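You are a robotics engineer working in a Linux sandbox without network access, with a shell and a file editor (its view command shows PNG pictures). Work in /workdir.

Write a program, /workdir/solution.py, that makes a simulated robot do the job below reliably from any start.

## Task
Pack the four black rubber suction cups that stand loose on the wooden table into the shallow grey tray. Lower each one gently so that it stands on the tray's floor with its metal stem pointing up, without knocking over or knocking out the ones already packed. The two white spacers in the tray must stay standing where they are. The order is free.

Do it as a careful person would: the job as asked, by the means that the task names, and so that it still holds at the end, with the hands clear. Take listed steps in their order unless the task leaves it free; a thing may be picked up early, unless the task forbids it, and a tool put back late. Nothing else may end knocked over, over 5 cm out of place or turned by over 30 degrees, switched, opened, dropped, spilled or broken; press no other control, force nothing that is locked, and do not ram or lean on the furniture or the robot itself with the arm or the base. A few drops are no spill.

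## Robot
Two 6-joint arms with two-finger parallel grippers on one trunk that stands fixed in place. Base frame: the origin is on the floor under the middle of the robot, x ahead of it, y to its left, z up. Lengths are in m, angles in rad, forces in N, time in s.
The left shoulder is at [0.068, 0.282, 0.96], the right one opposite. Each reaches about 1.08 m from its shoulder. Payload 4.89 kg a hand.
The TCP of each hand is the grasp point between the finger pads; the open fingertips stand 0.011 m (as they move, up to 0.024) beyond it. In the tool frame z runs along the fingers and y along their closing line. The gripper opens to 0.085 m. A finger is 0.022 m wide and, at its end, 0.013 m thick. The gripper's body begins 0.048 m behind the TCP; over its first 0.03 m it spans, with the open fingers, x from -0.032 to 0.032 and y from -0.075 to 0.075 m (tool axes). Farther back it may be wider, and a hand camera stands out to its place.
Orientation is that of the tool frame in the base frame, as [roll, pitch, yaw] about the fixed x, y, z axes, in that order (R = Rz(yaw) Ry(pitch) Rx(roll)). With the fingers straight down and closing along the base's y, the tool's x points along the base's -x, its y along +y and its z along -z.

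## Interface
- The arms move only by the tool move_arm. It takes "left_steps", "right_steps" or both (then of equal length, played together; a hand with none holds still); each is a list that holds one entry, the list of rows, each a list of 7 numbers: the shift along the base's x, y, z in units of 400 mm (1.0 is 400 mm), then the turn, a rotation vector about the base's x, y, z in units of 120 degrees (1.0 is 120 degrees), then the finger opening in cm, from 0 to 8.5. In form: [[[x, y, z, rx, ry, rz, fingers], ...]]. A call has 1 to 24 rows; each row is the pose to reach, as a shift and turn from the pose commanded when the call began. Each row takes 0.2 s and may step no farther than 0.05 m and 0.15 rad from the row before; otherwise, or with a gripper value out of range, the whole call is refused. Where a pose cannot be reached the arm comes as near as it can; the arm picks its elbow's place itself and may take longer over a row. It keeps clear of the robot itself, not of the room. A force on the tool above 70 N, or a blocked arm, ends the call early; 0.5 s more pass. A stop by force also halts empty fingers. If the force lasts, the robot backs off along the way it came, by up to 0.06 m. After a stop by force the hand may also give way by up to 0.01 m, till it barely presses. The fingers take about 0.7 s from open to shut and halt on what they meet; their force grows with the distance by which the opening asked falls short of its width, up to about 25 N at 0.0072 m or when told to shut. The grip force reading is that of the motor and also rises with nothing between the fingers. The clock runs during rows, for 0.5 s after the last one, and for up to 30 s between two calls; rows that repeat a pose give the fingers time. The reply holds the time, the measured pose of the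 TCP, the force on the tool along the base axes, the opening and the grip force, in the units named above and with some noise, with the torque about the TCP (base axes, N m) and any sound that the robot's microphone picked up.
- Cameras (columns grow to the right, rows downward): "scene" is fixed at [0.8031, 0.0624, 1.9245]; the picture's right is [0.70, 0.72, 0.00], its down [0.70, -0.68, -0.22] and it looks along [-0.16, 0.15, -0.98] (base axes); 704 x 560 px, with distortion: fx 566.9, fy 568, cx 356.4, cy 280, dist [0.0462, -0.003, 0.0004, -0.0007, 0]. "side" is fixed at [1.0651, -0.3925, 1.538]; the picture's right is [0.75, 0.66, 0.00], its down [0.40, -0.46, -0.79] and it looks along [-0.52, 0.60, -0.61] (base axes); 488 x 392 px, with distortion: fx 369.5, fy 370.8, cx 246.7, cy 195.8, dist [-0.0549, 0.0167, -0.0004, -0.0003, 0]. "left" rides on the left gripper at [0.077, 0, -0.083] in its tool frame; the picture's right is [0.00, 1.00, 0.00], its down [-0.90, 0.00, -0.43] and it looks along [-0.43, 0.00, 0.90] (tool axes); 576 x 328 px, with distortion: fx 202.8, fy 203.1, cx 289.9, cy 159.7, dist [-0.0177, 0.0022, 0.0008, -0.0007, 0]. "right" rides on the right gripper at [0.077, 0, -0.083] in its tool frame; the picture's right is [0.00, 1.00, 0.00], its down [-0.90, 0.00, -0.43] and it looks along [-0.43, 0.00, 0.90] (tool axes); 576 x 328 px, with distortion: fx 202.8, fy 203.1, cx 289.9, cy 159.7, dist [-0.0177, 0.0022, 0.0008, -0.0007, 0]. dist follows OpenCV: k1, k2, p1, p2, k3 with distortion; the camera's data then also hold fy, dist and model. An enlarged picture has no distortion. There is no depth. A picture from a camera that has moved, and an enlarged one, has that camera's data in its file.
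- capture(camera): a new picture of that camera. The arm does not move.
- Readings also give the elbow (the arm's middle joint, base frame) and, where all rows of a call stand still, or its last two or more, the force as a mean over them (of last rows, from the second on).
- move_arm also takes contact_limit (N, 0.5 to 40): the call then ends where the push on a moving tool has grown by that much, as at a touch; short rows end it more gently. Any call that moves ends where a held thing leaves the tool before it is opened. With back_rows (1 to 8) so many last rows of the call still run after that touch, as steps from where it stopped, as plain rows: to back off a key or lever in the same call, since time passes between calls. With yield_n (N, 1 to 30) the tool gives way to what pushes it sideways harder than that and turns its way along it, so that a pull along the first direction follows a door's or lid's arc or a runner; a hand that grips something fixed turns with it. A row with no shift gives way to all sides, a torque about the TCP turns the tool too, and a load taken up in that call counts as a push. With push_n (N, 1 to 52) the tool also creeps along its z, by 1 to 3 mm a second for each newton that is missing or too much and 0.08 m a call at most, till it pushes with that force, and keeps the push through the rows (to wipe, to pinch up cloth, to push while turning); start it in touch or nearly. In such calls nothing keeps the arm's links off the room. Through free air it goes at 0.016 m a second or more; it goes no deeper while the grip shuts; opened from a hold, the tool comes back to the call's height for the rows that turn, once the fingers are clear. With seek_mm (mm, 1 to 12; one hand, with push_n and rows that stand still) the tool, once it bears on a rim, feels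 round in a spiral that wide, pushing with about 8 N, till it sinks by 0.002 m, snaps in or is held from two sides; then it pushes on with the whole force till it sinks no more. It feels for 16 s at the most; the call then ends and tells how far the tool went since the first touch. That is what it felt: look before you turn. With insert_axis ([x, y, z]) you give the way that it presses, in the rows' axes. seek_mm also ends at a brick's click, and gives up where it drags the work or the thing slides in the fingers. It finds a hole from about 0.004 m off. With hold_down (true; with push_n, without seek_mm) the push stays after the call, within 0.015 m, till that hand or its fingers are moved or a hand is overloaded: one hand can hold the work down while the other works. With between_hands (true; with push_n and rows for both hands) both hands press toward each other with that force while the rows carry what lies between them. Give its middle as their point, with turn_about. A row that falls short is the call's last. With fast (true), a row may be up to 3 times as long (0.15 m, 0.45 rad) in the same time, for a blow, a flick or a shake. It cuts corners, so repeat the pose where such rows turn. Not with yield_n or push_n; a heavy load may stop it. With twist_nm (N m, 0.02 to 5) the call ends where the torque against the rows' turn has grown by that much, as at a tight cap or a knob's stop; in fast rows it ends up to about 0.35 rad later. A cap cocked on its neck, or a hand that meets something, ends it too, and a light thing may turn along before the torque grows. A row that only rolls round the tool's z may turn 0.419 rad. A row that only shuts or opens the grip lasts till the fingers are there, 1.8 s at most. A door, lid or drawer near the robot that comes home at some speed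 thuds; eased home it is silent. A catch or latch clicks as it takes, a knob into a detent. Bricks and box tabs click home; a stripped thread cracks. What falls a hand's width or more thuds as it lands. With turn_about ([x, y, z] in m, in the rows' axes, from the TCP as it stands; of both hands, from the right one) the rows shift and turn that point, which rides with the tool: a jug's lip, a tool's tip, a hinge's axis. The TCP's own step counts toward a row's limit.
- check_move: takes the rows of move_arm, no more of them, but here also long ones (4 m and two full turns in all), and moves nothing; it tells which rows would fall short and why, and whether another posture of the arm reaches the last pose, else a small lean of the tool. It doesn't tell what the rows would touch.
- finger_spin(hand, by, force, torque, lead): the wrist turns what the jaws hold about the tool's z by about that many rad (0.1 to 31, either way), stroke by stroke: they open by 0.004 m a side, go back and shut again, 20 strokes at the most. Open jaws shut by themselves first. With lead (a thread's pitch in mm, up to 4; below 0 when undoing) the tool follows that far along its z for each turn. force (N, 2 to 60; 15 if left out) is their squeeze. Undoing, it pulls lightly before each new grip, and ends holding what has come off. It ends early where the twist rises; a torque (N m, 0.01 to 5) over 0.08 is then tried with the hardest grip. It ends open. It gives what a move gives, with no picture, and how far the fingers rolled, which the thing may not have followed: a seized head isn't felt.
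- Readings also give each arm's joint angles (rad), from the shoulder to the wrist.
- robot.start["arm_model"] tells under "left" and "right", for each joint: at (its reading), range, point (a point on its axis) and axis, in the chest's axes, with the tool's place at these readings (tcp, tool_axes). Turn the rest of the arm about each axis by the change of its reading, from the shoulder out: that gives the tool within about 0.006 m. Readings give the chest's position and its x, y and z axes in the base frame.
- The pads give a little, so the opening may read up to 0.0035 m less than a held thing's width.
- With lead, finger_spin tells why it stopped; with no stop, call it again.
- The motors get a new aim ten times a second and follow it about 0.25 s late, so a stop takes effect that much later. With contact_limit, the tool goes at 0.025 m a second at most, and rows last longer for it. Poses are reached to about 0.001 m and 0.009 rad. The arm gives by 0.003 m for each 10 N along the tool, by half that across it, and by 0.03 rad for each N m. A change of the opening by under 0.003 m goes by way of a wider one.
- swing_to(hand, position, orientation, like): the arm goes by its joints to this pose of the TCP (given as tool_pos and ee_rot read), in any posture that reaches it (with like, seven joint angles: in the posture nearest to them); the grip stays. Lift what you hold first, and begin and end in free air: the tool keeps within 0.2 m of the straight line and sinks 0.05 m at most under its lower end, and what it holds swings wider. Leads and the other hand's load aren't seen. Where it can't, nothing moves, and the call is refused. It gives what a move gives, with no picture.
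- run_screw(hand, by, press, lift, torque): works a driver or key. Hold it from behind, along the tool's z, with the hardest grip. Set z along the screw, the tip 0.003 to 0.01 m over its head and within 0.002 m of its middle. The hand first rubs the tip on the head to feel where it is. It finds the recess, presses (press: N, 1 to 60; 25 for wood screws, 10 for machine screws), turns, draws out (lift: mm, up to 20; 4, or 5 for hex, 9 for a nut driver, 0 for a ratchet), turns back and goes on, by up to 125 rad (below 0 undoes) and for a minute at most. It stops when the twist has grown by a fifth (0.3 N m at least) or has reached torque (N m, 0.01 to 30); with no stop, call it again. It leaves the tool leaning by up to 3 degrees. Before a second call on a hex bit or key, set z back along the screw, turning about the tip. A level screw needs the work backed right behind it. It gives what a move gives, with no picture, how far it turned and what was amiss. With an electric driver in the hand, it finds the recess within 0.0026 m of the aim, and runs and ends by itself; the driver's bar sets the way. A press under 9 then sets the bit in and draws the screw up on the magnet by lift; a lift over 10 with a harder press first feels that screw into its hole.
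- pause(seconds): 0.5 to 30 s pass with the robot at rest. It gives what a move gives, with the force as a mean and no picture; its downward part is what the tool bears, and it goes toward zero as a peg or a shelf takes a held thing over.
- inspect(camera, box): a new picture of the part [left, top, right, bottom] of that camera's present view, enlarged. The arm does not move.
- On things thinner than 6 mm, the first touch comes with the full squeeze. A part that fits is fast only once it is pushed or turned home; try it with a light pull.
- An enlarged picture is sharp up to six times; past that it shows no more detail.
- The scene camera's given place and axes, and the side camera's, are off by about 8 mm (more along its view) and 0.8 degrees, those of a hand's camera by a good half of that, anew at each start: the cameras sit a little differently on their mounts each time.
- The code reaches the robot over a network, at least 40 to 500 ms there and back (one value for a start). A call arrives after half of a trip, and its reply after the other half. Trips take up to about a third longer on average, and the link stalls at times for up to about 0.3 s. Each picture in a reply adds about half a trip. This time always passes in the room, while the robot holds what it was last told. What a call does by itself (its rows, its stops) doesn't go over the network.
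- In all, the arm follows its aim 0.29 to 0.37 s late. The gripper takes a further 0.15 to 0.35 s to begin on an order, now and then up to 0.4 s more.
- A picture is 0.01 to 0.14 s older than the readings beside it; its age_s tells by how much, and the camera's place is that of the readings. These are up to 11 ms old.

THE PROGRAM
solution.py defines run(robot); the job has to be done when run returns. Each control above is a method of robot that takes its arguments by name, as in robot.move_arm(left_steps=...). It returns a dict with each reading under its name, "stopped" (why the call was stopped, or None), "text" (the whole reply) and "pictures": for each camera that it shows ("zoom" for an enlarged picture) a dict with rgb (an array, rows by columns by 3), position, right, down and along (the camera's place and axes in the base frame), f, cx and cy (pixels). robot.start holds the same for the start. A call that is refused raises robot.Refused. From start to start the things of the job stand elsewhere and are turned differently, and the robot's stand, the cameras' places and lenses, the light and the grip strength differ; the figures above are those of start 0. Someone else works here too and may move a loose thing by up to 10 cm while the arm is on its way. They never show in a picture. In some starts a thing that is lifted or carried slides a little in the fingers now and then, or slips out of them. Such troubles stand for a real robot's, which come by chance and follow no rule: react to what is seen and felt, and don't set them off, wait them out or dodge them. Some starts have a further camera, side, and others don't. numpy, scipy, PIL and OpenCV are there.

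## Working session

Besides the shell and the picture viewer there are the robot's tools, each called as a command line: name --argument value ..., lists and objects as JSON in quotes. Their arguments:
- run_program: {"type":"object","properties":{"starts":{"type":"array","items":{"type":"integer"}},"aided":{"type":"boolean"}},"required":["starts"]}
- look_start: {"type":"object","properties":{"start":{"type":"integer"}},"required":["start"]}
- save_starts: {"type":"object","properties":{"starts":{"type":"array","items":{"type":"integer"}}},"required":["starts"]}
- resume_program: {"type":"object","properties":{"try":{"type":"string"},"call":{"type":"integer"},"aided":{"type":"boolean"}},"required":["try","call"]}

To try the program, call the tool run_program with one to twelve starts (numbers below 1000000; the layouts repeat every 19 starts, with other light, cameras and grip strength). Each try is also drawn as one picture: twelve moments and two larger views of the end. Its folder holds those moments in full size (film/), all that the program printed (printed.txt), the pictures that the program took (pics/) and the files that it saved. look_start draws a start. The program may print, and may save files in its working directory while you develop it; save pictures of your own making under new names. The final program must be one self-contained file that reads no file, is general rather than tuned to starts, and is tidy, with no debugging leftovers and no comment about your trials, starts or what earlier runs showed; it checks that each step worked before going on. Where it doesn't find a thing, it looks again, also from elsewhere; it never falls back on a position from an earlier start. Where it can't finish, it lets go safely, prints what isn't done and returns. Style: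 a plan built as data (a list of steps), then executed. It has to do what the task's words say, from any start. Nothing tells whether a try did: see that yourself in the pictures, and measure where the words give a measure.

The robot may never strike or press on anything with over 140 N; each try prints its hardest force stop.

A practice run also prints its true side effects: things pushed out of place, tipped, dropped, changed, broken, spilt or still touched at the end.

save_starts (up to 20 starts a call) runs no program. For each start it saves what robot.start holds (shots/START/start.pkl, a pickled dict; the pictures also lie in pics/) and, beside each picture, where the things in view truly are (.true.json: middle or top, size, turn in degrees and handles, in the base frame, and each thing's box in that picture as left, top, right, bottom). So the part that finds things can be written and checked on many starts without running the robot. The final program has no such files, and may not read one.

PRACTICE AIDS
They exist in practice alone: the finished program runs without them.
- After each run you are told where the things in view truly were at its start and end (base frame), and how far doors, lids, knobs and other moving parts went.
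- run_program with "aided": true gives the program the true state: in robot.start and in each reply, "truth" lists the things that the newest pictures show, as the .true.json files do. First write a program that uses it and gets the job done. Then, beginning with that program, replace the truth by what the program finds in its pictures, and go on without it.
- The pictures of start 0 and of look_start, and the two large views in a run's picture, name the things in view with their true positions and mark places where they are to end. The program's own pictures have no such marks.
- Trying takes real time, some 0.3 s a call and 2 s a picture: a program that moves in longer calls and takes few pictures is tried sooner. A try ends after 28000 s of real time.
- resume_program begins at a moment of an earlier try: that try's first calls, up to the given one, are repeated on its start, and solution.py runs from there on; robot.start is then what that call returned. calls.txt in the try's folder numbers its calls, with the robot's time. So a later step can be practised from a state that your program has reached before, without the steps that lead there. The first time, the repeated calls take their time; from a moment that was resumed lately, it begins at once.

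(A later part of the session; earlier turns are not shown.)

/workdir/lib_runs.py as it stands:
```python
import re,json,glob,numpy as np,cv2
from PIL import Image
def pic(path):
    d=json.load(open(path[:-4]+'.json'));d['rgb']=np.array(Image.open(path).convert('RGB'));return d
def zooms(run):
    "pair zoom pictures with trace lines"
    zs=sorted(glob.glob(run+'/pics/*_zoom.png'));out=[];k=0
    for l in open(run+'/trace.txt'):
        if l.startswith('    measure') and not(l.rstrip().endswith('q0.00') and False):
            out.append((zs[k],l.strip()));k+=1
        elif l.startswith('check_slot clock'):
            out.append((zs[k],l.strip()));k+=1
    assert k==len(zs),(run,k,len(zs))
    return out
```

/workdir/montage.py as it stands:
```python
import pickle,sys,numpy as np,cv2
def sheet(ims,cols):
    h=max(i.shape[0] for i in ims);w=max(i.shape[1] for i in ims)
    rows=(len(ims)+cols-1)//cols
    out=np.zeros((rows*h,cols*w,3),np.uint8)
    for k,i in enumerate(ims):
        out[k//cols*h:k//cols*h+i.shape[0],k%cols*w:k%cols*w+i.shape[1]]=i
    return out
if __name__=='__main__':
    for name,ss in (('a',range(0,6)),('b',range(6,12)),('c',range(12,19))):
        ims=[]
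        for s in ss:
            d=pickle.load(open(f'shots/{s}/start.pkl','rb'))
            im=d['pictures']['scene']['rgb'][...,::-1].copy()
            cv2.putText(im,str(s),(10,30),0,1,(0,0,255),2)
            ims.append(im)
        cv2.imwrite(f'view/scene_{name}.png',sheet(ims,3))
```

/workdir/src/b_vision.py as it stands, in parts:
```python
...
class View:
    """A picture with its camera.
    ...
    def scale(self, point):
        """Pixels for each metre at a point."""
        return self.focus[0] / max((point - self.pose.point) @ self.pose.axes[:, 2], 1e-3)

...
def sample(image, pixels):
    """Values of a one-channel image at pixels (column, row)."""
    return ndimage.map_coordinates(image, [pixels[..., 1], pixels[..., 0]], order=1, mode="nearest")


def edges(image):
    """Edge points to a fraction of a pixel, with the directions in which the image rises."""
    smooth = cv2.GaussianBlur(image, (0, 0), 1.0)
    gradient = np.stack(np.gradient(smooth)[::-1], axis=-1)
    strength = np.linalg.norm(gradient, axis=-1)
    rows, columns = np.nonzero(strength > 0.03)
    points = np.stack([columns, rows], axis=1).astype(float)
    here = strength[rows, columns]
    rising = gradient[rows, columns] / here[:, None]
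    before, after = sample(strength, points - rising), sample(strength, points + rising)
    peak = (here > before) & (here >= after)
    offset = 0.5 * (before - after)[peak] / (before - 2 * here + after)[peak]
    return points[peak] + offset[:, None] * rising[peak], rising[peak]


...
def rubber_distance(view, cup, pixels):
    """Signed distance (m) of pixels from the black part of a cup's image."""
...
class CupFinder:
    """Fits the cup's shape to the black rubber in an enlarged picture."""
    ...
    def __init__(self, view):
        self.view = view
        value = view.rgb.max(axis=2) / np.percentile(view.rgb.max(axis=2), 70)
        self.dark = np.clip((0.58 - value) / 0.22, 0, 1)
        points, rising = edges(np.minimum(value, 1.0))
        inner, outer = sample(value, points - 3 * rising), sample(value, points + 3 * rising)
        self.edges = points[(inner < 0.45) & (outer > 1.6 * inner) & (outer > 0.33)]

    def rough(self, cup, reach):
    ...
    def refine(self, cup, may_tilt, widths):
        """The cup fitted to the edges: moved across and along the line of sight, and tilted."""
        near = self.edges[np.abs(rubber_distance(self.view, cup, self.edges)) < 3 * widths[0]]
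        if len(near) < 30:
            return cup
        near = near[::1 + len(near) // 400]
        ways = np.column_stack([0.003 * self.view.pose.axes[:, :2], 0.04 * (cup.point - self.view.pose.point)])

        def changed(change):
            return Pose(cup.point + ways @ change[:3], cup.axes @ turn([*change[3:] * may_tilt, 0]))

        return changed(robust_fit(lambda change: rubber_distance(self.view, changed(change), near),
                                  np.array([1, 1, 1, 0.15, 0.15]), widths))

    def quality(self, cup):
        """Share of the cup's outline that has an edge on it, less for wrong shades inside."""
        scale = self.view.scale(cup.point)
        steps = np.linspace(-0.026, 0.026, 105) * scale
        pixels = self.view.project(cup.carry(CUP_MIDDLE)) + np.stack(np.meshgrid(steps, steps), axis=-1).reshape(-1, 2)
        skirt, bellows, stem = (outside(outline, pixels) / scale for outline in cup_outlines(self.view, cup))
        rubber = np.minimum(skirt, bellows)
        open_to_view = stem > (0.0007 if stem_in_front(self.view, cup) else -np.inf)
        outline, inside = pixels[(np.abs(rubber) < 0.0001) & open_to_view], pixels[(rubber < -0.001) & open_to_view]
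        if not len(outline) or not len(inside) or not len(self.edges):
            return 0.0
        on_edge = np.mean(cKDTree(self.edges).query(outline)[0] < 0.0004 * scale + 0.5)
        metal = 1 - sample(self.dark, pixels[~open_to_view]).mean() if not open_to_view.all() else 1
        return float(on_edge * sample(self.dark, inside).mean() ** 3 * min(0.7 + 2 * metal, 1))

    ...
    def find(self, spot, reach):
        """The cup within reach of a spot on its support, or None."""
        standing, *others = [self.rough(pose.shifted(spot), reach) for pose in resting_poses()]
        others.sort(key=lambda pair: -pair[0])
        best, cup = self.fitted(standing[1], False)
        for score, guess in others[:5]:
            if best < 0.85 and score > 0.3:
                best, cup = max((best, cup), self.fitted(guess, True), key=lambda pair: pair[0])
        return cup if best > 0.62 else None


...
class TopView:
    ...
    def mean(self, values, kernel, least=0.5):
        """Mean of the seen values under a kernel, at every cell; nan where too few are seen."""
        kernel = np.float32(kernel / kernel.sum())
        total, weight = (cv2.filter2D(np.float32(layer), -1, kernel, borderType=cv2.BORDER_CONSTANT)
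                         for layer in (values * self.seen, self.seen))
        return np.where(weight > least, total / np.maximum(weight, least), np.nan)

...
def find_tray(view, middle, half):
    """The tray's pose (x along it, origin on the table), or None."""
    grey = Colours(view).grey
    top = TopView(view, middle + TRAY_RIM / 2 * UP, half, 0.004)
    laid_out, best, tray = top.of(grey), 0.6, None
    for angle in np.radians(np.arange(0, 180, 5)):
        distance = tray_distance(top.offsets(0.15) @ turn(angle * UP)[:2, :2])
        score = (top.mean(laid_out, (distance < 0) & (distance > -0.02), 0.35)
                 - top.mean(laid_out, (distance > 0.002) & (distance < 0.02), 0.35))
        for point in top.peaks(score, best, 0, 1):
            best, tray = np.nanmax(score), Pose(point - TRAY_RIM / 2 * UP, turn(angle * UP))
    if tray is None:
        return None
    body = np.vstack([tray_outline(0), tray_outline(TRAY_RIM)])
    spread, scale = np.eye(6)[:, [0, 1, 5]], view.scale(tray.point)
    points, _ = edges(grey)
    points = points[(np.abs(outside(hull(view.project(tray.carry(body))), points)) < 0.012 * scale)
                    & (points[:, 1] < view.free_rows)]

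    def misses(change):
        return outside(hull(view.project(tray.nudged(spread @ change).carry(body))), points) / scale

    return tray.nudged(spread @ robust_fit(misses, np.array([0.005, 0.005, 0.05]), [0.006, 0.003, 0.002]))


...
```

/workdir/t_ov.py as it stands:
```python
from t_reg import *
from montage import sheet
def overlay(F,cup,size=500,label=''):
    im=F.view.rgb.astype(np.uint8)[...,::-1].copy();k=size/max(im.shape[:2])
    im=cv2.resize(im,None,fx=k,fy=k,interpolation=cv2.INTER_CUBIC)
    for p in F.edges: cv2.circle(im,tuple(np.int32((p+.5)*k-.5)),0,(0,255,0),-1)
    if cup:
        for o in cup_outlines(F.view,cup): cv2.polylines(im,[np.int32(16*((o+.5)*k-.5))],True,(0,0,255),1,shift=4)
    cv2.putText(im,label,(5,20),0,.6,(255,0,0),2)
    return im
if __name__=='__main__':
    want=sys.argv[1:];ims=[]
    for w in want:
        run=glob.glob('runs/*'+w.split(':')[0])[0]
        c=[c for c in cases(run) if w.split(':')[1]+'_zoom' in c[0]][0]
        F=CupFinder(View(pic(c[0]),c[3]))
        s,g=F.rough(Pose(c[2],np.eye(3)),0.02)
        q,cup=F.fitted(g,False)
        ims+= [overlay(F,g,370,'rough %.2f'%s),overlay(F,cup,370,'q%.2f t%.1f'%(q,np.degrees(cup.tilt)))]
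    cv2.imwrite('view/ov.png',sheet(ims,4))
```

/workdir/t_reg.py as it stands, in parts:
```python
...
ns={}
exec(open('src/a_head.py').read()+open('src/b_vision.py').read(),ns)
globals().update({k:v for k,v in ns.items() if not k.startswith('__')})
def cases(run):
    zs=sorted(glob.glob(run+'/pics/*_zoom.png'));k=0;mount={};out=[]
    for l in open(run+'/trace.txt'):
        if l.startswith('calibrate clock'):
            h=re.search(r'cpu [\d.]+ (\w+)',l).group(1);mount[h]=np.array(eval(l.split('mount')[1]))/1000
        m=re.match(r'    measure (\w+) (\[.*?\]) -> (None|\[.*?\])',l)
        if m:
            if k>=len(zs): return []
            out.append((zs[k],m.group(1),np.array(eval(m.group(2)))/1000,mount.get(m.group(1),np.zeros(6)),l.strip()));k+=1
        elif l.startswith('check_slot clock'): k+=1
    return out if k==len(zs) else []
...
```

run_program --starts '[2,9]' --aided true

```text
start 2: the program ran to its end; ended at 1232 s after 609 calls; force stops 0; side effects: none; picture: runs/007_start2/film.png
truly, at the start (base frame, m): spare suction cup middle [0.625, -0.14, 0.934], turned 38.0 degrees; seal tray top [0.8, -0.227, 0.924], turned -90.0 degrees; spare suction cup middle [0.65, 0.074, 0.934], turned -73.0 degrees; spare suction cup middle [0.679, -0.381, 0.934], turned 27.0 degrees; spare suction cup middle [0.775, -0.611, 0.934], turned -121.0 degrees; white nylon spacer middle [0.825, -0.142, 0.936], turned -90.0 degrees; white nylon spacer middle [0.775, -0.312, 0.936], turned -90.0 degrees; brass thumb nut middle [0.78, -0.547, 0.928], turned -90.0 degrees
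truly, at the end (base frame, m): spare suction cup middle [0.856, -0.221, 0.948], turned 43.0 degrees; seal tray top [0.802, -0.233, 0.924], turned -91.0 degrees; spare suction cup middle [0.65, 0.074, 0.934], turned -73.0 degrees; spare suction cup middle [0.679, -0.381, 0.934], turned 27.0 degrees; spare suction cup middle [0.775, -0.611, 0.934], turned -121.0 degrees; white nylon spacer middle [0.828, -0.146, 0.936], turned -91.0 degrees; white nylon spacer middle [0.775, -0.316, 0.936], turned -91.0 degrees
reach_for_cup: the cup was moved
DROP d=-13 [([839.0, -210.0, 944.0], 22, [0.921, 0.967])] [0, 0]
carry_cup: forced
DROP d=-14 [([839.0, -209.0, 944.0], 21, [0.921, 0.966])] [0, 0]
carry_cup: forced
DROP d=8 [([870.0, -209.0, 942.0], 31, [0.916, 0.968])] [0, 0]
carry_cup: forced
DROP d=1 [([869.0, -213.0, 942.0], 33, [0.916, 0.968])] [0, 0]
carry_cup: forced
DROP d=-6 [([841.0, -214.0, 944.0], 22, [0.921, 0.967])] [0, 0]
carry_cup: forced
DROP d=-6 [([842.0, -214.0, 944.0], 23, [0.921, 0.967])] [0, 0]
carry_cup: forced
reach_for_cup: the cup was moved
reach_for_cup: the cup was moved
reach_for_cup: the cup was moved
reach_for_cup: the cup was moved
reach_for_cup: the cup was moved
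DROP d=-4 [([855.0, -212.0, 948.0], 0, [0.934, 0.962])] [0, 0]
carry_cup: forced
take_cup: the fingers did not shut on the cup as they should
take_cup: the fingers did not shut on the cup as they should
take_cup: the fingers did not shut on the cup as they should
reach_for_cup: the cup was moved
take_cup: the fingers did not shut on the cup as they should
take_cup: the fingers did not shut on the cup as they should
reach_for_cup: the cup was moved
take_cup: the fingers did not shut on the cup as they should
take_cup: the fingers did not shut on the cup as they should
take_cup: the fingers did not shut on the cup as they should
take_cup: the fingers did not shut on the cup as they should
take_cup: the fingers did not shut on the cup as they should
take_cup: the fingers did not shut on the cup as they should
reach_for_cup: the cup was moved
take_cup: the fingers did not shut on the cup as they should
take_cup: the fingers did not shut on the cup as they should
reach_for_cup: the cup was moved
Not done: only 0 of 4 cups are seen standing in the tray

start 9: the program ran to its end; ended at 943 s after 468 calls; force stops 0; side effects: none; picture: runs/007_start9/film.png
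truly, at the start (base frame, m): spare suction cup middle [0.765, 0.397, 0.934], turned 70.0 degrees; seal tray top [0.75, 0.088, 0.924], turned -90.0 degrees; spare suction cup middle [0.592, 0.301, 0.934], turned 138.0 degrees; spare suction cup middle [0.849, -0.063, 0.934], turned 70.0 degrees; spare suction cup middle [0.85, 0.006, 0.934], turned 113.0 degrees; white nylon spacer middle [0.775, 0.173, 0.936], turned -90.0 degrees; white nylon spacer middle [0.725, 0.003, 0.936], turned -90.0 degrees; brass thumb nut middle [0.73, -0.232, 0.928], turned -90.0 degrees; grey seal tray middle [0.75, 0.088, 0.927], turned -90.0 degrees
truly, at the end (base frame, m): spare suction cup middle [0.77, 0.103, 0.938], turned 67.0 degrees; seal tray top [0.749, 0.086, 0.924], turned -90.0 degrees; spare suction cup middle [0.733, 0.142, 0.938], turned 142.0 degrees; spare suction cup middle [0.768, 0.027, 0.938], turned 77.0 degrees; spare suction cup middle [0.733, 0.064, 0.938], turned 124.0 degrees; white nylon spacer middle [0.774, 0.172, 0.936], turned -90.0 degrees; white nylon spacer middle [0.724, 0.002, 0.936], turned -90.0 degrees
truly, parts that move: roller wheel turns from 0 (shut) to 360 (open) degrees: 0 at the start, 0 to 0 on the way, 0 at the end
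DROP d=10 [([819.0, 103.0, 942.0], 32, [0.916, 0.967])] [0, 0]
carry_cup: forced
DROP d=1 [([817.0, 104.0, 942.0], 33, [0.917, 0.967])] [0, 0]
carry_cup: forced
find_cup: a cup is no longer where it was seen
DROP d=-4 [([802.0, 101.0, 948.0], 0, [0.934, 0.962])] [0, 0]
carry_cup: forced
take_cup: the fingers did not shut on the cup as they should
take_cup: the fingers did not shut on the cup as they should
take_cup: the fingers did not shut on the cup as they should
take_cup: the fingers did not shut on the cup as they should
take_cup: the fingers did not shut on the cup as they should
take_cup: the fingers did not shut on the cup as they should
take_cup: the fingers did not shut on the cup as they should
take_cup: the fingers did not shut on the cup as they should
DROP d=-1 [([816.0, 99.0, 942.0], 36, [0.916, 0.969])] [0, 0]
carry_cup: forced
DROP d=-14 [([787.0, 103.0, 944.0], 21, [0.922, 0.966])] [0, 0]
carry_cup: forced
DROP d=1 [([816.0, 102.0, 942.0], 34, [0.917, 0.967])] [0, 0]
carry_cup: forced
DROP d=-16 [([784.0, 102.0, 943.0], 19, [0.922, 0.965])] [0, 0]
carry_cup: forced
DROP d=5 [([817.0, 102.0, 942.0], 32, [0.917, 0.967])] [0, 0]
carry_cup: forced
All four cups stand in the tray.
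```

```bash
cd /workdir && grep -v "measure scene\|^survey\|packing_plan\|route" runs/007_start2/trace.txt | cut -c1-200 | sed -n 18,150p
```

```text
take_cup clock 96.4 cpu 0.0 right [649.9, -189.2, 963.7] w10.3 F[-0.4, 0.7, 0.1]
carry_cup clock 102.9 cpu 0.3 right [844.1, -210.5, 986.8] w10.3 F[0.0, 0.3, 0.1]
DROP d=-13 [([839.0, -210.0, 944.0], 22, [0.921, 0.967])] [0, 0]
carry_cup: forced
    measure right [841.6, -211.0, 924.0] -> [843.9, -210.3, 933.1] t17.3 y27 q0.89
inspect_tray clock 125.0 cpu 0.8 level 0.9200 tray [801.6, -227.0, 920.0] 89.8 spacers [[825.6, -142.0], [774.6, -312.0]] loose [[686.8, -379.0], [656.3, 81.6], [784.6, -612.1], [843.9, -210.3]] packe
    measure right [847.9, -208.3, 924.0] -> [845.0, -210.3, 931.2] t21.4 y15 q0.74
find_cup clock 131.4 cpu 1.0 right [856.8, -209.0, 1042.1] w30.3 F[0.2, 0.4, 0.5] lean 0 goal [819.6, -210.3, 924.0] stretch 0.781 0.882
    measure right [845.0, -210.3, 924.0] -> [843.7, -210.7, 931.7] t24.9 y18 q0.73
    measure right [843.7, -210.7, 924.0] -> [844.2, -211.0, 931.4] t25.2 y51 q0.69
reach_for_cup clock 142.8 cpu 1.5 right [828.2, -211.8, 971.6] w30.3 F[-0.4, 0.4, 0.8] err [-0.2, -0.4, -0.0]
take_cup clock 144.7 cpu 0.0 right [827.1, -212.1, 971.5] w10.2 F[-0.1, 0.2, -0.2]
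carry_cup clock 150.3 cpu 0.3 right [842.2, -208.8, 988.7] w10.2 F[-0.1, 0.1, -0.7]
DROP d=-14 [([839.0, -209.0, 944.0], 21, [0.921, 0.966])] [0, 0]
carry_cup: forced
    measure right [840.1, -209.9, 924.0] -> [844.1, -209.0, 931.1] t20.8 y15 q0.94
inspect_tray clock 172.4 cpu 1.0 level 0.9200 tray [802.1, -227.9, 920.0] 89.7 spacers [[826.1, -142.9], [775.1, -312.9]] loose [[686.8, -379.0], [656.3, 81.6], [784.6, -612.1], [844.1, -209.0]] packe
    measure right [848.1, -207.0, 924.0] -> [844.2, -208.6, 931.0] t20.5 y15 q0.78
find_cup clock 179.3 cpu 1.5 right [859.2, -205.6, 1042.0] w30.0 F[0.4, 0.2, 0.3] lean 0 goal [820.2, -211.2, 924.0] stretch 0.786 0.883
    measure right [844.2, -208.6, 924.0] -> [843.5, -209.5, 931.6] t24.2 y12 q0.79
    measure right [843.5, -209.5, 924.0] -> [843.6, -209.9, 931.3] t22.7 y36 q0.70
reach_for_cup clock 188.7 cpu 2.5 right [829.0, -209.6, 972.3] w30.0 F[0.1, -1.1, 0.4] err [0.5, 0.5, 0.6]
take_cup clock 192.1 cpu 0.0 right [829.0, -209.6, 971.7] w10.2 F[-0.1, 0.2, 0.1]
carry_cup clock 197.7 cpu 0.3 right [866.6, -209.4, 989.9] w10.2 F[1.1, 0.6, -0.4]
DROP d=8 [([870.0, -209.0, 942.0], 31, [0.916, 0.968])] [0, 0]
carry_cup: forced
    measure right [864.2, -210.3, 920.0] -> [862.2, -208.9, 931.6] t30.5 y22 q0.77
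inspect_tray clock 220.5 cpu 1.4 level 0.9200 tray [802.2, -228.3, 920.0] 89.6 spacers [[825.2, -143.3], [775.2, -312.3]] loose [[686.8, -379.0], [656.3, 81.6], [784.6, -612.1], [862.2, -208.9]] packe
    measure right [864.2, -208.9, 920.0] -> [862.4, -209.0, 931.7] t31.4 y20 q0.95
find_cup clock 228.0 cpu 0.8 right [881.3, -206.4, 1038.6] w30.1 F[0.5, -0.2, 0.2] lean 30 goal [820.5, -212.3, 924.0] stretch 0.949 0.709
    measure right [862.4, -209.0, 920.0] -> [862.9, -209.2, 931.3] t31.3 y18 q0.88
    measure right [862.9, -209.2, 920.0] -> [863.0, -209.3, 931.2] t31.1 y18 q0.93
reach_for_cup clock 241.2 cpu 0.9 right [875.5, -213.4, 974.3] w30.1 F[0.0, -0.2, -0.2] err [0.2, -0.2, 0.6]
take_cup clock 243.1 cpu 0.0 right [875.5, -213.3, 974.3] w10.6 F[1.1, 0.2, 0.7]
carry_cup clock 249.1 cpu 0.3 right [845.6, -216.9, 988.5] w10.6 F[-0.9, -0.3, -0.2]
DROP d=1 [([869.0, -213.0, 942.0], 33, [0.916, 0.968])] [0, 0]
carry_cup: forced
    measure right [866.4, -214.3, 920.0] -> [862.9, -213.0, 930.7] t29.5 y19 q0.83
inspect_tray clock 271.5 cpu 1.2 level 0.9200 tray [802.4, -228.3, 920.0] 89.6 spacers [[825.4, -143.3], [774.4, -312.3]] loose [[686.8, -379.0], [656.3, 81.6], [784.6, -612.1], [862.9, -213.0]] packe
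    measure right [864.9, -213.0, 920.0] -> [863.0, -213.6, 931.5] t30.8 y18 q0.94
find_cup clock 278.5 cpu 0.8 right [881.9, -209.0, 1038.2] w30.1 F[0.2, -0.2, 1.0] lean 30 goal [820.5, -213.2, 924.0] stretch 0.945 0.708
    measure right [863.0, -213.6, 920.0] -> [863.2, -214.1, 931.2] t30.7 y15 q0.92
    measure right [863.2, -214.1, 920.0] -> [863.4, -214.0, 930.9] t30.5 y13 q0.95
reach_for_cup clock 286.2 cpu 0.9 right [874.6, -217.3, 973.4] w30.1 F[0.3, -0.1, -0.2] err [-0.6, 0.3, -0.1]
take_cup clock 288.9 cpu 0.0 right [874.7, -217.3, 973.6] w10.2 F[-0.3, -0.3, 0.3]
carry_cup clock 294.9 cpu 0.2 right [838.4, -217.3, 988.1] w10.2 F[-0.1, 0.6, -0.7]
DROP d=-6 [([841.0, -214.0, 944.0], 22, [0.921, 0.967])] [0, 0]
carry_cup: forced
    measure right [842.2, -214.3, 924.0] -> [845.8, -213.5, 932.1] t20.2 y52 q0.94
inspect_tray clock 317.4 cpu 0.9 level 0.9200 tray [802.2, -228.3, 920.0] 89.6 spacers [[825.2, -143.3], [774.2, -312.3]] loose [[686.8, -379.0], [656.3, 81.6], [784.6, -612.1], [845.8, -213.5]] packe
    measure right [847.8, -217.5, 924.0] -> [846.4, -213.5, 931.3] t21.9 y15 q0.84
find_cup clock 324.1 cpu 1.7 right [861.6, -211.4, 1044.2] w30.0 F[-0.5, 0.6, -0.9] lean 0 goal [820.3, -213.2, 924.0] stretch 0.779 0.882
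    measure right [846.4, -213.5, 924.0] -> [845.7, -214.1, 931.5] t26.5 y21 q0.76
    measure right [845.7, -214.1, 924.0] -> [845.7, -214.1, 931.9] t25.6 y47 q0.67
reach_for_cup clock 339.6 cpu 2.6 right [830.3, -214.3, 972.5] w30.0 F[0.4, -0.5, 0.4] err [0.7, 0.1, 0.6]
take_cup clock 341.4 cpu 0.0 right [830.3, -214.4, 972.6] w10.4 F[-0.2, -0.2, -0.1]
carry_cup clock 347.4 cpu 0.5 right [851.4, -214.3, 988.8] w10.4 F[-0.3, -0.1, -0.3]
DROP d=-6 [([842.0, -214.0, 944.0], 23, [0.921, 0.967])] [0, 0]
carry_cup: forced
    measure right [842.8, -215.3, 924.0] -> [847.4, -214.2, 931.2] t22.8 y16 q0.85
inspect_tray clock 372.4 cpu 1.5 level 0.9200 tray [802.8, -229.3, 920.0] 89.3 spacers [[825.8, -144.3], [774.8, -313.3]] loose [[686.8, -379.0], [656.3, 81.6], [784.6, -612.1], [847.4, -214.2]] packe
    measure right [849.4, -216.2, 924.0] -> [847.7, -214.4, 931.6] t22.6 y16 q0.88
find_cup clock 381.9 cpu 1.1 right [865.3, -209.1, 1042.8] w30.1 F[-0.1, -0.5, -1.3] lean 0 goal [821.1, -214.3, 924.0] stretch 0.777 0.883
    measure right [847.7, -214.4, 924.0] -> [846.9, -214.9, 931.8] t26.7 y14 q0.72
    measure right [846.9, -214.9, 924.0] -> None q0.60
reach_for_cup clock 390.6 cpu 2.3 right [830.8, -214.5, 971.6] w30.1 F[-0.2, -0.3, -0.9] err [0.5, 0.4, -0.0]
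reach_for_cup: the cup was moved
    measure right [844.4, -215.4, 924.0] -> [847.1, -214.5, 931.5] t21.7 y20 q0.87
inspect_tray clock 410.0 cpu 1.4 level 0.9200 tray [802.4, -229.4, 920.0] 89.4 spacers [[826.4, -144.4], [774.4, -313.4]] loose [[686.8, -379.0], [656.3, 81.6], [784.6, -612.1], [847.1, -214.5]] packe
    measure right [849.1, -218.5, 924.0] -> [847.6, -214.3, 931.5] t21.6 y42 q0.90
find_cup clock 417.4 cpu 1.1 right [861.0, -209.1, 1042.6] w30.1 F[-0.2, 0.5, 0.2] lean 0 goal [820.6, -213.4, 924.0] stretch 0.780 0.883
    measure right [847.6, -214.3, 924.0] -> [846.3, -215.4, 932.6] t26.7 y3 q0.80
    measure right [846.3, -215.4, 924.0] -> None q0.53
reach_for_cup clock 426.9 cpu 2.3 right [831.5, -216.0, 974.5] w30.1 F[0.0, -0.6, -0.7] err [1.1, 0.8, 1.7]
reach_for_cup: the cup was moved
    measure right [844.3, -215.4, 924.0] -> [847.0, -214.5, 931.6] t22.3 y11 q0.84
inspect_tray clock 445.3 cpu 1.4 level 0.9200 tray [802.3, -229.4, 920.0] 89.4 spacers [[826.3, -144.4], [774.3, -313.4]] loose [[686.8, -379.0], [656.3, 81.6], [784.6, -612.1], [847.0, -214.5]] packe
    measure right [849.0, -218.5, 924.0] -> [847.4, -214.5, 931.6] t22.5 y15 q0.85
find_cup clock 452.4 cpu 1.2 right [861.7, -208.9, 1042.2] w30.1 F[-0.2, 0.1, 0.8] lean 0 goal [820.5, -213.4, 924.0] stretch 0.777 0.883
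    measure right [847.4, -214.5, 924.0] -> [846.8, -214.9, 931.9] t27.1 y25 q0.74
    measure right [846.8, -214.9, 924.0] -> None q0.56
reach_for_cup clock 461.0 cpu 1.4 right [830.6, -213.9, 970.6] w30.1 F[0.1, 0.4, -1.3] err [0.3, 1.0, -1.2]
reach_for_cup: the cup was moved
    measure right [844.6, -215.4, 924.0] -> [847.1, -214.3, 932.2] t22.0 y15 q0.81
inspect_tray clock 478.7 cpu 1.3 level 0.9200 tray [802.6, -229.4, 920.0] 89.3 spacers [[826.6, -144.4], [774.6, -313.4]] loose [[686.8, -379.0], [656.3, 81.6], [784.6, -612.1], [847.1, -214.3]] packe
    measure right [849.1, -218.3, 924.0] -> [847.8, -214.3, 931.7] t22.4 y16 q0.84
find_cup clock 485.7 cpu 1.0 right [862.0, -210.1, 1041.7] w30.1 F[-0.2, 0.1, 0.4] lean 0 goal [820.8, -213.5, 924.0] stretch 0.778 0.883
    measure right [847.8, -214.3, 924.0] -> None q0.58
reach_for_cup clock 490.4 cpu 0.8 right [828.1, -214.1, 992.8] w30.1 F[0.8, -0.8, 0.7] err [-3.2, 0.3, 21.1]
reach_for_cup: the cup was moved
    measure right [844.7, -215.1, 924.0] -> [847.0, -214.1, 932.2] t21.4 y56 q0.87
inspect_tray clock 510.1 cpu 1.6 level 0.9200 tray [802.7, -229.1, 920.0] 89.4 spacers [[825.7, -144.1], [774.7, -313.1]] loose [[686.8, -379.0], [656.3, 81.6], [784.6, -612.1], [847.0, -214.1]] packe
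    measure right [849.0, -218.1, 924.0] -> [847.5, -214.2, 931.4] t22.5 y16 q0.85
find_cup clock 518.8 cpu 0.9 right [863.1, -210.3, 1041.7] w30.1 F[0.3, 0.1, 0.1] lean 0 goal [820.9, -214.2, 924.0] stretch 0.777 0.883
    measure right [847.5, -214.2, 924.0] -> [847.1, -214.9, 931.6] t26.9 y15 q0.68
    measure right [847.1, -214.9, 924.0] -> None q0.60
reach_for_cup clock 527.5 cpu 2.3 right [830.5, -215.5, 972.0] w30.1 F[-0.2, 0.2, 0.2] err [-0.1, -0.5, 0.5]
reach_for_cup: the cup was moved
    measure right [844.6, -215.7, 924.0] -> [847.2, -214.6, 931.8] t22.9 y15 q0.81
inspect_tray clock 547.1 cpu 1.6 level 0.9200 tray [802.6, -229.7, 920.0] 89.4 spacers [[826.6, -144.7], [774.6, -313.7]] loose [[686.8, -379.0], [656.3, 81.6], [784.6, -612.1], [847.2, -214.6]] packe
    measure right [849.2, -218.6, 924.0] -> [847.6, -214.3, 931.4] t22.4 y16 q0.81
find_cup clock 555.3 cpu 1.2 right [862.9, -212.0, 1043.8] w30.1 F[0.0, 0.8, 0.4] lean 0 goal [820.7, -213.7, 924.0] stretch 0.778 0.883
    measure right [847.6, -214.3, 924.0] -> [846.6, -214.8, 932.2] t25.9 y12 q0.72
    measure right [846.6, -214.8, 924.0] -> [845.4, -215.5, 932.8] t24.2 y32 q0.65
reach_for_cup clock 569.7 cpu 1.9 right [829.1, -215.4, 973.0] w30.1 F[0.5, -0.2, -0.2] err [0.2, 0.2, 0.2]
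take_cup clock 571.6 cpu 0.0 right [829.1, -215.4, 973.0] w10.3 F[0.8, 0.4, -0.9]
carry_cup clock 577.2 cpu 0.3 right [853.5, -212.6, 990.7] w10.3 F[0.0, 0.8, -0.6]
DROP d=-4 [([855.0, -212.0, 948.0], 0, [0.934, 0.962])] [0, 0]
carry_cup: forced
    measure right [853.2, -214.3, 924.0] -> [853.9, -212.2, 935.9] t1.1 y6 q0.71
inspect_tray clock 599.7 cpu 1.5 level 0.9200 tray [803.2, -230.3, 920.0] 89.2 spacers [[826.2, -144.3], [775.2, -313.3]] loose [[686.8, -379.0], [656.3, 81.7], [784.6, -612.1], [853.9, -212.2]] packe
    measure right [853.9, -214.2, 924.0] -> [855.0, -212.3, 934.6] t0.6 y9 q0.85
find_cup clock 607.3 cpu 0.7 right [870.8, -208.1, 1040.4] w30.0 F[-0.1, 0.0, 0.2] lean 0 goal [821.6, -214.4, 924.0] stretch 0.928 0.883
    measure right [855.0, -212.3, 924.0] -> [854.7, -212.7, 935.2] t0.8 y10 q0.76
    measure right [854.7, -212.7, 924.0] -> [854.5, -212.8, 935.6] t0.7 y16 q0.65
reach_for_cup clock 615.4 cpu 1.6 right [855.3, -212.5, 966.8] w30.0 F[-0.3, 0.5, -0.2] err [0.8, 0.3, -0.4]
take_cup clock 620.0 cpu 0.0 right [855.2, -212.5, 967.0] w30.5 F[0.7, -0.1, 0.5]
take_cup: the fingers did not shut on the cup as they should
    measure right [853.4, -214.7, 924.0] -> [854.2, -212.8, 935.8] t1.1 y14 q0.68
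inspect_tray clock 636.7 cpu 1.3 level 0.9200 tray [803.4, -230.7, 920.0] 89.2 spacers [[826.4, -144.7], [775.4, -313.7]] loose [[686.8, -379.0], [656.3, 81.6], [784.6, -612.1], [854.2, -212.8]] packe
    measure right [854.2, -216.8, 924.0] -> [855.1, -212.8, 934.4] t0.4 y14 q0.87
find_cup clock 643.6 cpu 0.6 right [871.5, -208.3, 1042.9] w30.5 F[-0.1, -0.3, -0.5] lean 0 goal [821.8, -214.8, 924.0] stretch 0.924 0.884
    measure right [855.1, -212.8, 924.0] -> [854.9, -213.1, 934.8] t0.7 y8 q0.83
    measure right [854.9, -213.1, 924.0] -> [854.5, -213.3, 935.6] t0.9 y14 q0.64
reach_for_cup clock 654.7 cpu 1.5 right [855.5, -213.3, 967.3] w30.5 F[0.8, 0.2, -0.5] err [1.0, -0.0, 0.1]
take_cup clock 658.4 cpu 0.0 right [855.5, -213.3, 967.5] w29.7 F[1.3, -0.5, 0.6]
take_cup: the fingers did not shut on the cup as they should
    measure right [855.3, -216.9, 924.0] -> [854.4, -213.6, 935.9] t1.0 y14 q0.74
inspect_tray clock 674.9 cpu 1.4 level 0.9200 tray [803.3, -230.9, 920.0] 89.2 spacers [[827.3, -144.9], [775.3, -313.9]] loose [[686.8, -379.0], [656.3, 81.6], [784.6, -612.1], [854.4, -213.6]] packe
    measure right [854.4, -215.6, 924.0] -> [855.5, -213.8, 934.4] t0.3 y14 q0.87
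find_cup clock 682.0 cpu 0.5 right [870.7, -209.0, 1041.6] w29.7 F[-0.3, -0.6, 0.4] lean 0 goal [821.6, -214.0, 924.0] stretch 0.924 0.884
    measure right [855.5, -213.8, 924.0] -> [855.2, -214.1, 935.0] t0.7 y8 q0.80
    measure right [855.2, -214.1, 924.0] -> [854.9, -214.4, 935.5] t1.1 y8 q0.65
```

```bash
cd /workdir && grep -B8 "^find_cup:" runs/007_start9/trace.txt | cut -c1-200; grep "^take_cup clock\|DROP" runs/007_start9/trace.txt | cut -c1-150
```

```text
survey clock 134.3 cpu 3.4 level 0.9201 tray [752.2, 79.6, 920.1] 89.3 spacers [[773.6, 171.8], [723.6, 1.8]] loose [[813.3, 96.5], [852.6, -1.4], [851.5, -70.3], [596.1, 293.0]] packed 0
    measure left [812.0, 103.1, 920.1] -> None q0.40
inspect_tray clock 143.9 cpu 1.3 level 0.9201 tray [750.0, 87.1, 920.1] 89.6 spacers [[774.0, 171.1], [723.0, 2.1]] loose [[813.3, 96.5], [852.6, -1.4], [851.5, -70.3], [596.1, 293.0]] packed 0
packing_plan clock 143.9 cpu 2.6
    measure right [841.5, -66.3, 920.1] -> [844.8, -64.2, 925.7] t0.4 y40 q1.00
    measure right [760.8, -104.2, 920.1] -> None q0.57
calibrate clock 161.8 cpu 1.2 right [856.8, -67.6, 1014.7] w29.9 F[-0.2, -0.3, -0.7] mount [0.0, 0.0, 0.0, 0.0, 0.0, 0.0]
find_cup clock 161.8 cpu 1.2 right [856.8, -67.6, 1014.7] w29.9 F[-0.2, -0.3, -0.7]
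find_cup: a cup is no longer where it was seen
take_cup clock 67.0 cpu 0.0 left [764.9, 396.0, 963.8] w10.4 F[0.8, -0.7, 0.4]
DROP d=10 [([819.0, 103.0, 942.0], 32, [0.916, 0.967])] [0, 0]
take_cup clock 115.5 cpu 0.0 left [824.4, 107.9, 973.1] w10.2 F[0.7, 0.3, -0.4]
DROP d=1 [([817.0, 104.0, 942.0], 33, [0.917, 0.967])] [0, 0]
take_cup clock 201.6 cpu 0.0 left [824.0, 109.4, 973.9] w10.3 F[-0.2, 0.3, -0.4]
DROP d=-4 [([802.0, 101.0, 948.0], 0, [0.934, 0.962])] [0, 0]
take_cup clock 251.4 cpu 0.0 left [801.5, 100.5, 967.3] w30.1 F[-1.0, -0.1, 0.0]
take_cup clock 288.7 cpu 0.0 left [799.5, 99.9, 967.3] w30.2 F[0.0, 0.0, 0.5]
take_cup clock 326.3 cpu 0.0 left [800.6, 99.9, 967.2] w29.8 F[-0.4, 0.0, 0.5]
take_cup clock 368.6 cpu 0.0 left [800.5, 99.2, 967.5] w30.0 F[-0.1, 0.4, -0.3]
take_cup clock 413.0 cpu 0.0 left [799.6, 99.2, 966.6] w30.1 F[-0.2, -0.6, 0.0]
take_cup clock 450.3 cpu 0.0 left [799.8, 98.6, 968.0] w30.2 F[0.0, 0.1, -0.5]
take_cup clock 486.6 cpu 0.0 left [800.2, 97.2, 967.3] w30.0 F[-0.6, -0.2, -0.3]
take_cup clock 526.8 cpu 0.0 left [799.2, 96.4, 967.1] w30.0 F[0.2, 0.7, -0.6]
take_cup clock 566.1 cpu 0.0 left [777.6, 99.3, 974.0] w11.4 F[-0.1, 0.5, 0.6]
DROP d=-1 [([816.0, 99.0, 942.0], 36, [0.916, 0.969])] [0, 0]
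take_cup clock 613.2 cpu 0.0 left [823.4, 103.6, 973.6] w10.5 F[0.1, 0.6, -0.9]
DROP d=-14 [([787.0, 103.0, 944.0], 21, [0.922, 0.966])] [0, 0]
take_cup clock 660.0 cpu 0.0 left [779.5, 105.3, 972.2] w10.8 F[0.8, -0.5, 1.9]
DROP d=1 [([816.0, 102.0, 942.0], 34, [0.917, 0.967])] [0, 0]
take_cup clock 708.2 cpu 0.0 left [822.8, 105.1, 972.5] w10.4 F[0.8, -0.8, 0.0]
DROP d=-16 [([784.0, 102.0, 943.0], 19, [0.922, 0.965])] [0, 0]
take_cup clock 755.2 cpu 0.0 left [775.6, 103.7, 972.1] w11.1 F[-0.2, 0.8, -0.2]
DROP d=5 [([817.0, 102.0, 942.0], 32, [0.917, 0.967])] [0, 0]
take_cup clock 802.8 cpu 0.0 left [822.8, 106.9, 973.6] w10.5 F[1.2, 0.5, 1.3]
take_cup clock 836.2 cpu 0.0 left [844.9, 7.8, 963.8] w10.3 F[-1.3, -0.5, -0.4]
take_cup clock 867.6 cpu 0.0 left [591.0, 300.7, 963.5] w10.7 F[-0.1, -0.5, -0.8]
take_cup clock 901.2 cpu 0.0 left [762.1, -112.9, 964.0] w10.5 F[-0.1, 0.3, 0.8]
```

```bash
cd /workdir && sed -i "s/elif l.startswith('check_slot clock'): k+=1/elif l.startswith('check_slot clock'): k+=1/" t_reg.py && cat > t_low.py <<'EOF'
from t_ov import *
def go(c):
    F=CupFinder(View(pic(c[0]),c[3]))
    best=[0,None];q0=CupFinder.quality
    def q(self,cup):
        v=q0(self,cup)
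        if v>best[0]: best[:]=[v,cup]
        return v
    CupFinder.quality=q
    F.find(c[2],0.012);CupFinder.quality=q0
    return overlay(F,best[1],380,'%s %s q%.2f t%.0f'%(c[0].split('/')[1][4:],c[0][-12:-9],best[0],np.degrees(best[1].tilt) if best[1] else -1))
lim=float(sys.argv[1]);n=int(sys.argv[2])
cs=[c for r in sorted(sum([glob.glob(a) for a in sys.argv[3:]],[])) for c in cases(r)]
cs=[c for c in cs if 0.2<float(c[4].split('q')[-1])<lim]
print(len(cs));cs=[cs[int(i)] for i in np.unique(np.linspace(0,len(cs)-1,n).round())]
with Pool(2) as P: ims=P.map(go,cs)
cv2.imwrite('view/ov.png',sheet(ims,4))
EOF
python3 t_low.py 0.75 16 'runs/007*'
```

```text
60
```

View /workdir/view/ov.png

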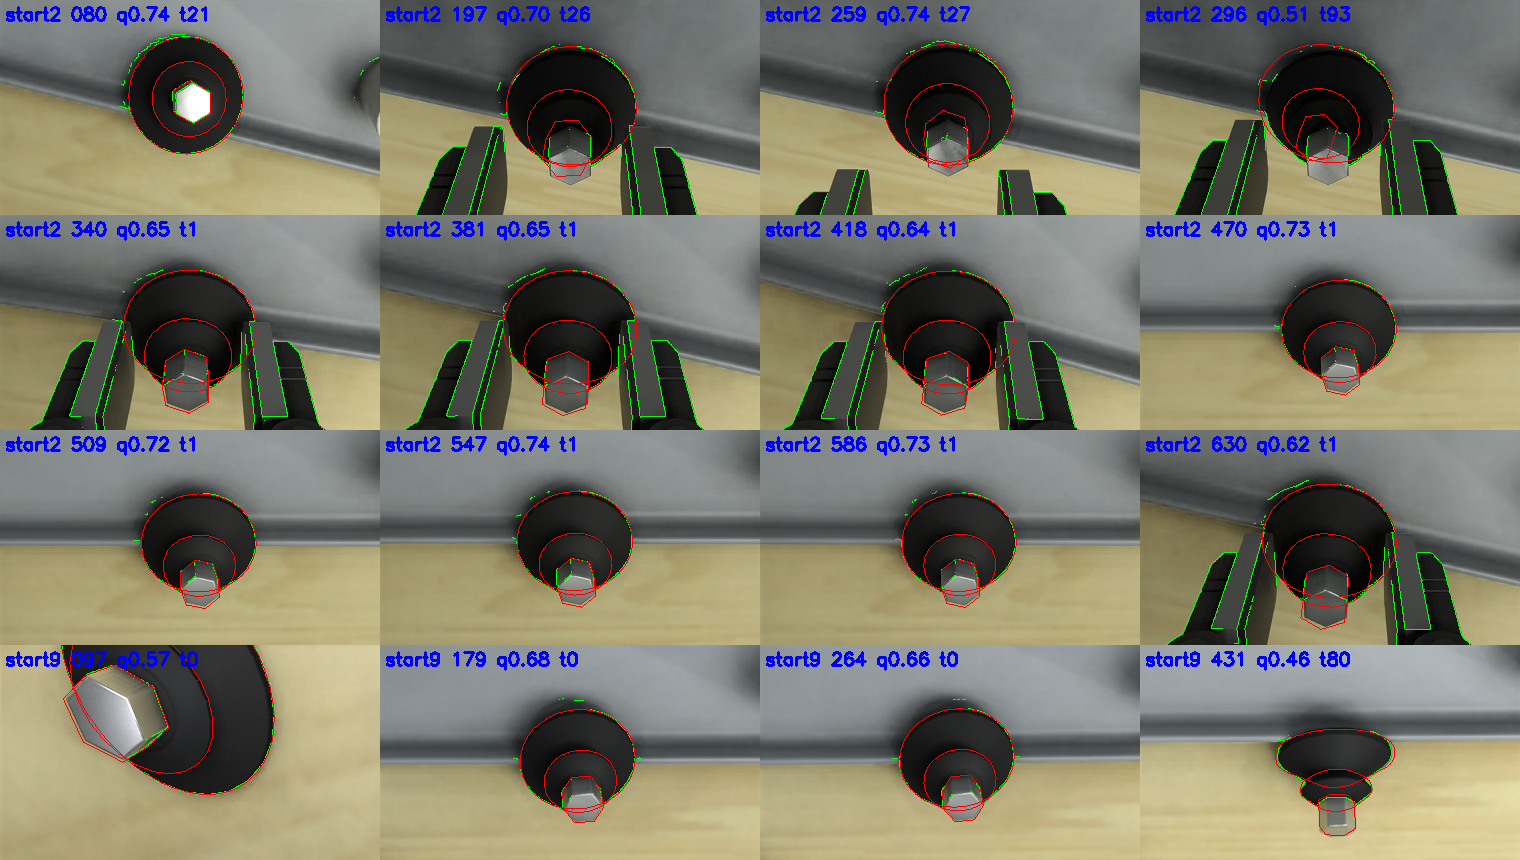

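```bash
cd /workdir && python3 - <<'EOF'
s=open('src/b_vision.py').read()
s=s.replace('''def edges(image):
    """Edge points to a fraction of a pixel, with the directions in which the image rises."""''','''def edges(image, least):
    """Edge points to a fraction of a pixel, with the directions in which the image rises."""''')
s=s.replace("np.nonzero(strength > 0.03)","np.nonzero(strength > least)")
s=s.replace("points, _ = edges(grey)","points, _ = edges(grey, 0.03)")
s=s.replace('''        points, rising = edges(np.minimum(value, 1.0))
        inner, outer = sample(value, points - 3 * rising), sample(value, points + 3 * rising)
        self.edges = points[(inner < 0.45) & (outer > 1.6 * inner) & (outer > 0.33)]
''','''        points, rising = edges(np.minimum(value, 1.0), 0.01)
        smooth = cv2.GaussianBlur(value, (0, 0), 0.8)
        inner, outer = sample(smooth, points - 2.5 * rising), sample(smooth, points + 2.5 * rising)
        self.edges = points[(inner < 0.45) & (outer > 1.25 * inner + 0.015)]
''')
open('src/b_vision.py','w').write(s)
EOF
python3 t_low.py 0.75 16 'runs/007*'
```

```text
60
```

View /workdir/view/ov.png

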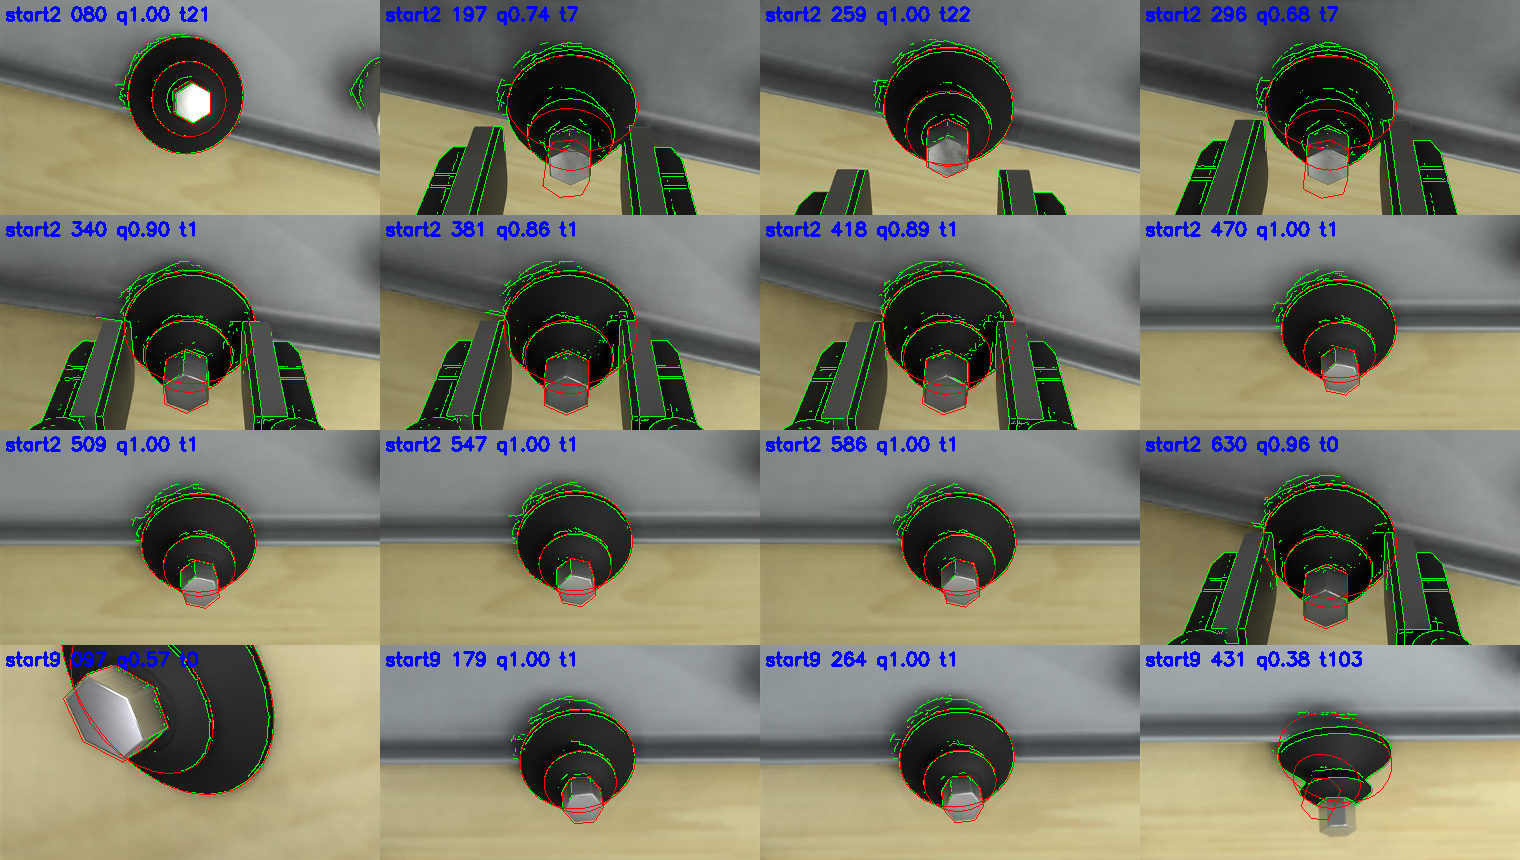

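```bash
cd /workdir && python3 - <<'EOF'
s=open('src/b_vision.py').read()
s=s.replace('''    """Edge points to a fraction of a pixel, with the directions in which the image rises."""''','''    """Sharp edges' points to a fraction of a pixel, with the directions in which the image rises."""''')
s=s.replace('''    peak = (here > before) & (here >= after)
''','''    beside = (sample(strength, points - 3 * rising) + sample(strength, points + 3 * rising)) / 2
    peak = (here > before) & (here >= after) & (here > beside + least / 2)
''')
s=s.replace('''        self.edges = points[(inner < 0.45) & (outer > 1.25 * inner + 0.015)]
''','''        kept = (inner < 0.45) & (outer > 1.25 * inner + 0.015)
        self.edges, self.rising = points[kept], rising[kept]

    def edges_near(self, cup, within):
        """The edge points near the rubber's outline that get brighter away from it."""
        inner, outer = (rubber_distance(self.view, cup, self.edges + side * self.rising) for side in (-0.5, 0.5))
        return self.edges[(np.abs(inner + outer) < 2 * within) & ((outer - inner) * self.view.scale(cup.point) > 0.7)]
''')
s=s.replace('''        near = self.edges[np.abs(rubber_distance(self.view, cup, self.edges)) < 3 * widths[0]]
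''','''        near = self.edges_near(cup, 3 * widths[0])
''')
s=s.replace('''        if not len(outline) or not len(inside) or not len(self.edges):
            return 0.0
        on_edge = np.mean(cKDTree(self.edges).query(outline)[0] < 0.0004 * scale + 0.5)''','''        near = self.edges_near(cup, 0.001)
        if not len(outline) or not len(inside) or not len(near):
            return 0.0
        on_edge = np.mean(cKDTree(near).query(outline)[0] < 0.0004 * scale + 0.5)''')
s=s.replace("others[:5]","others[:10]")
open('src/b_vision.py','w').write(s)
EOF
python3 t_low.py 0.75 16 'runs/007*'
```

```text
60
```

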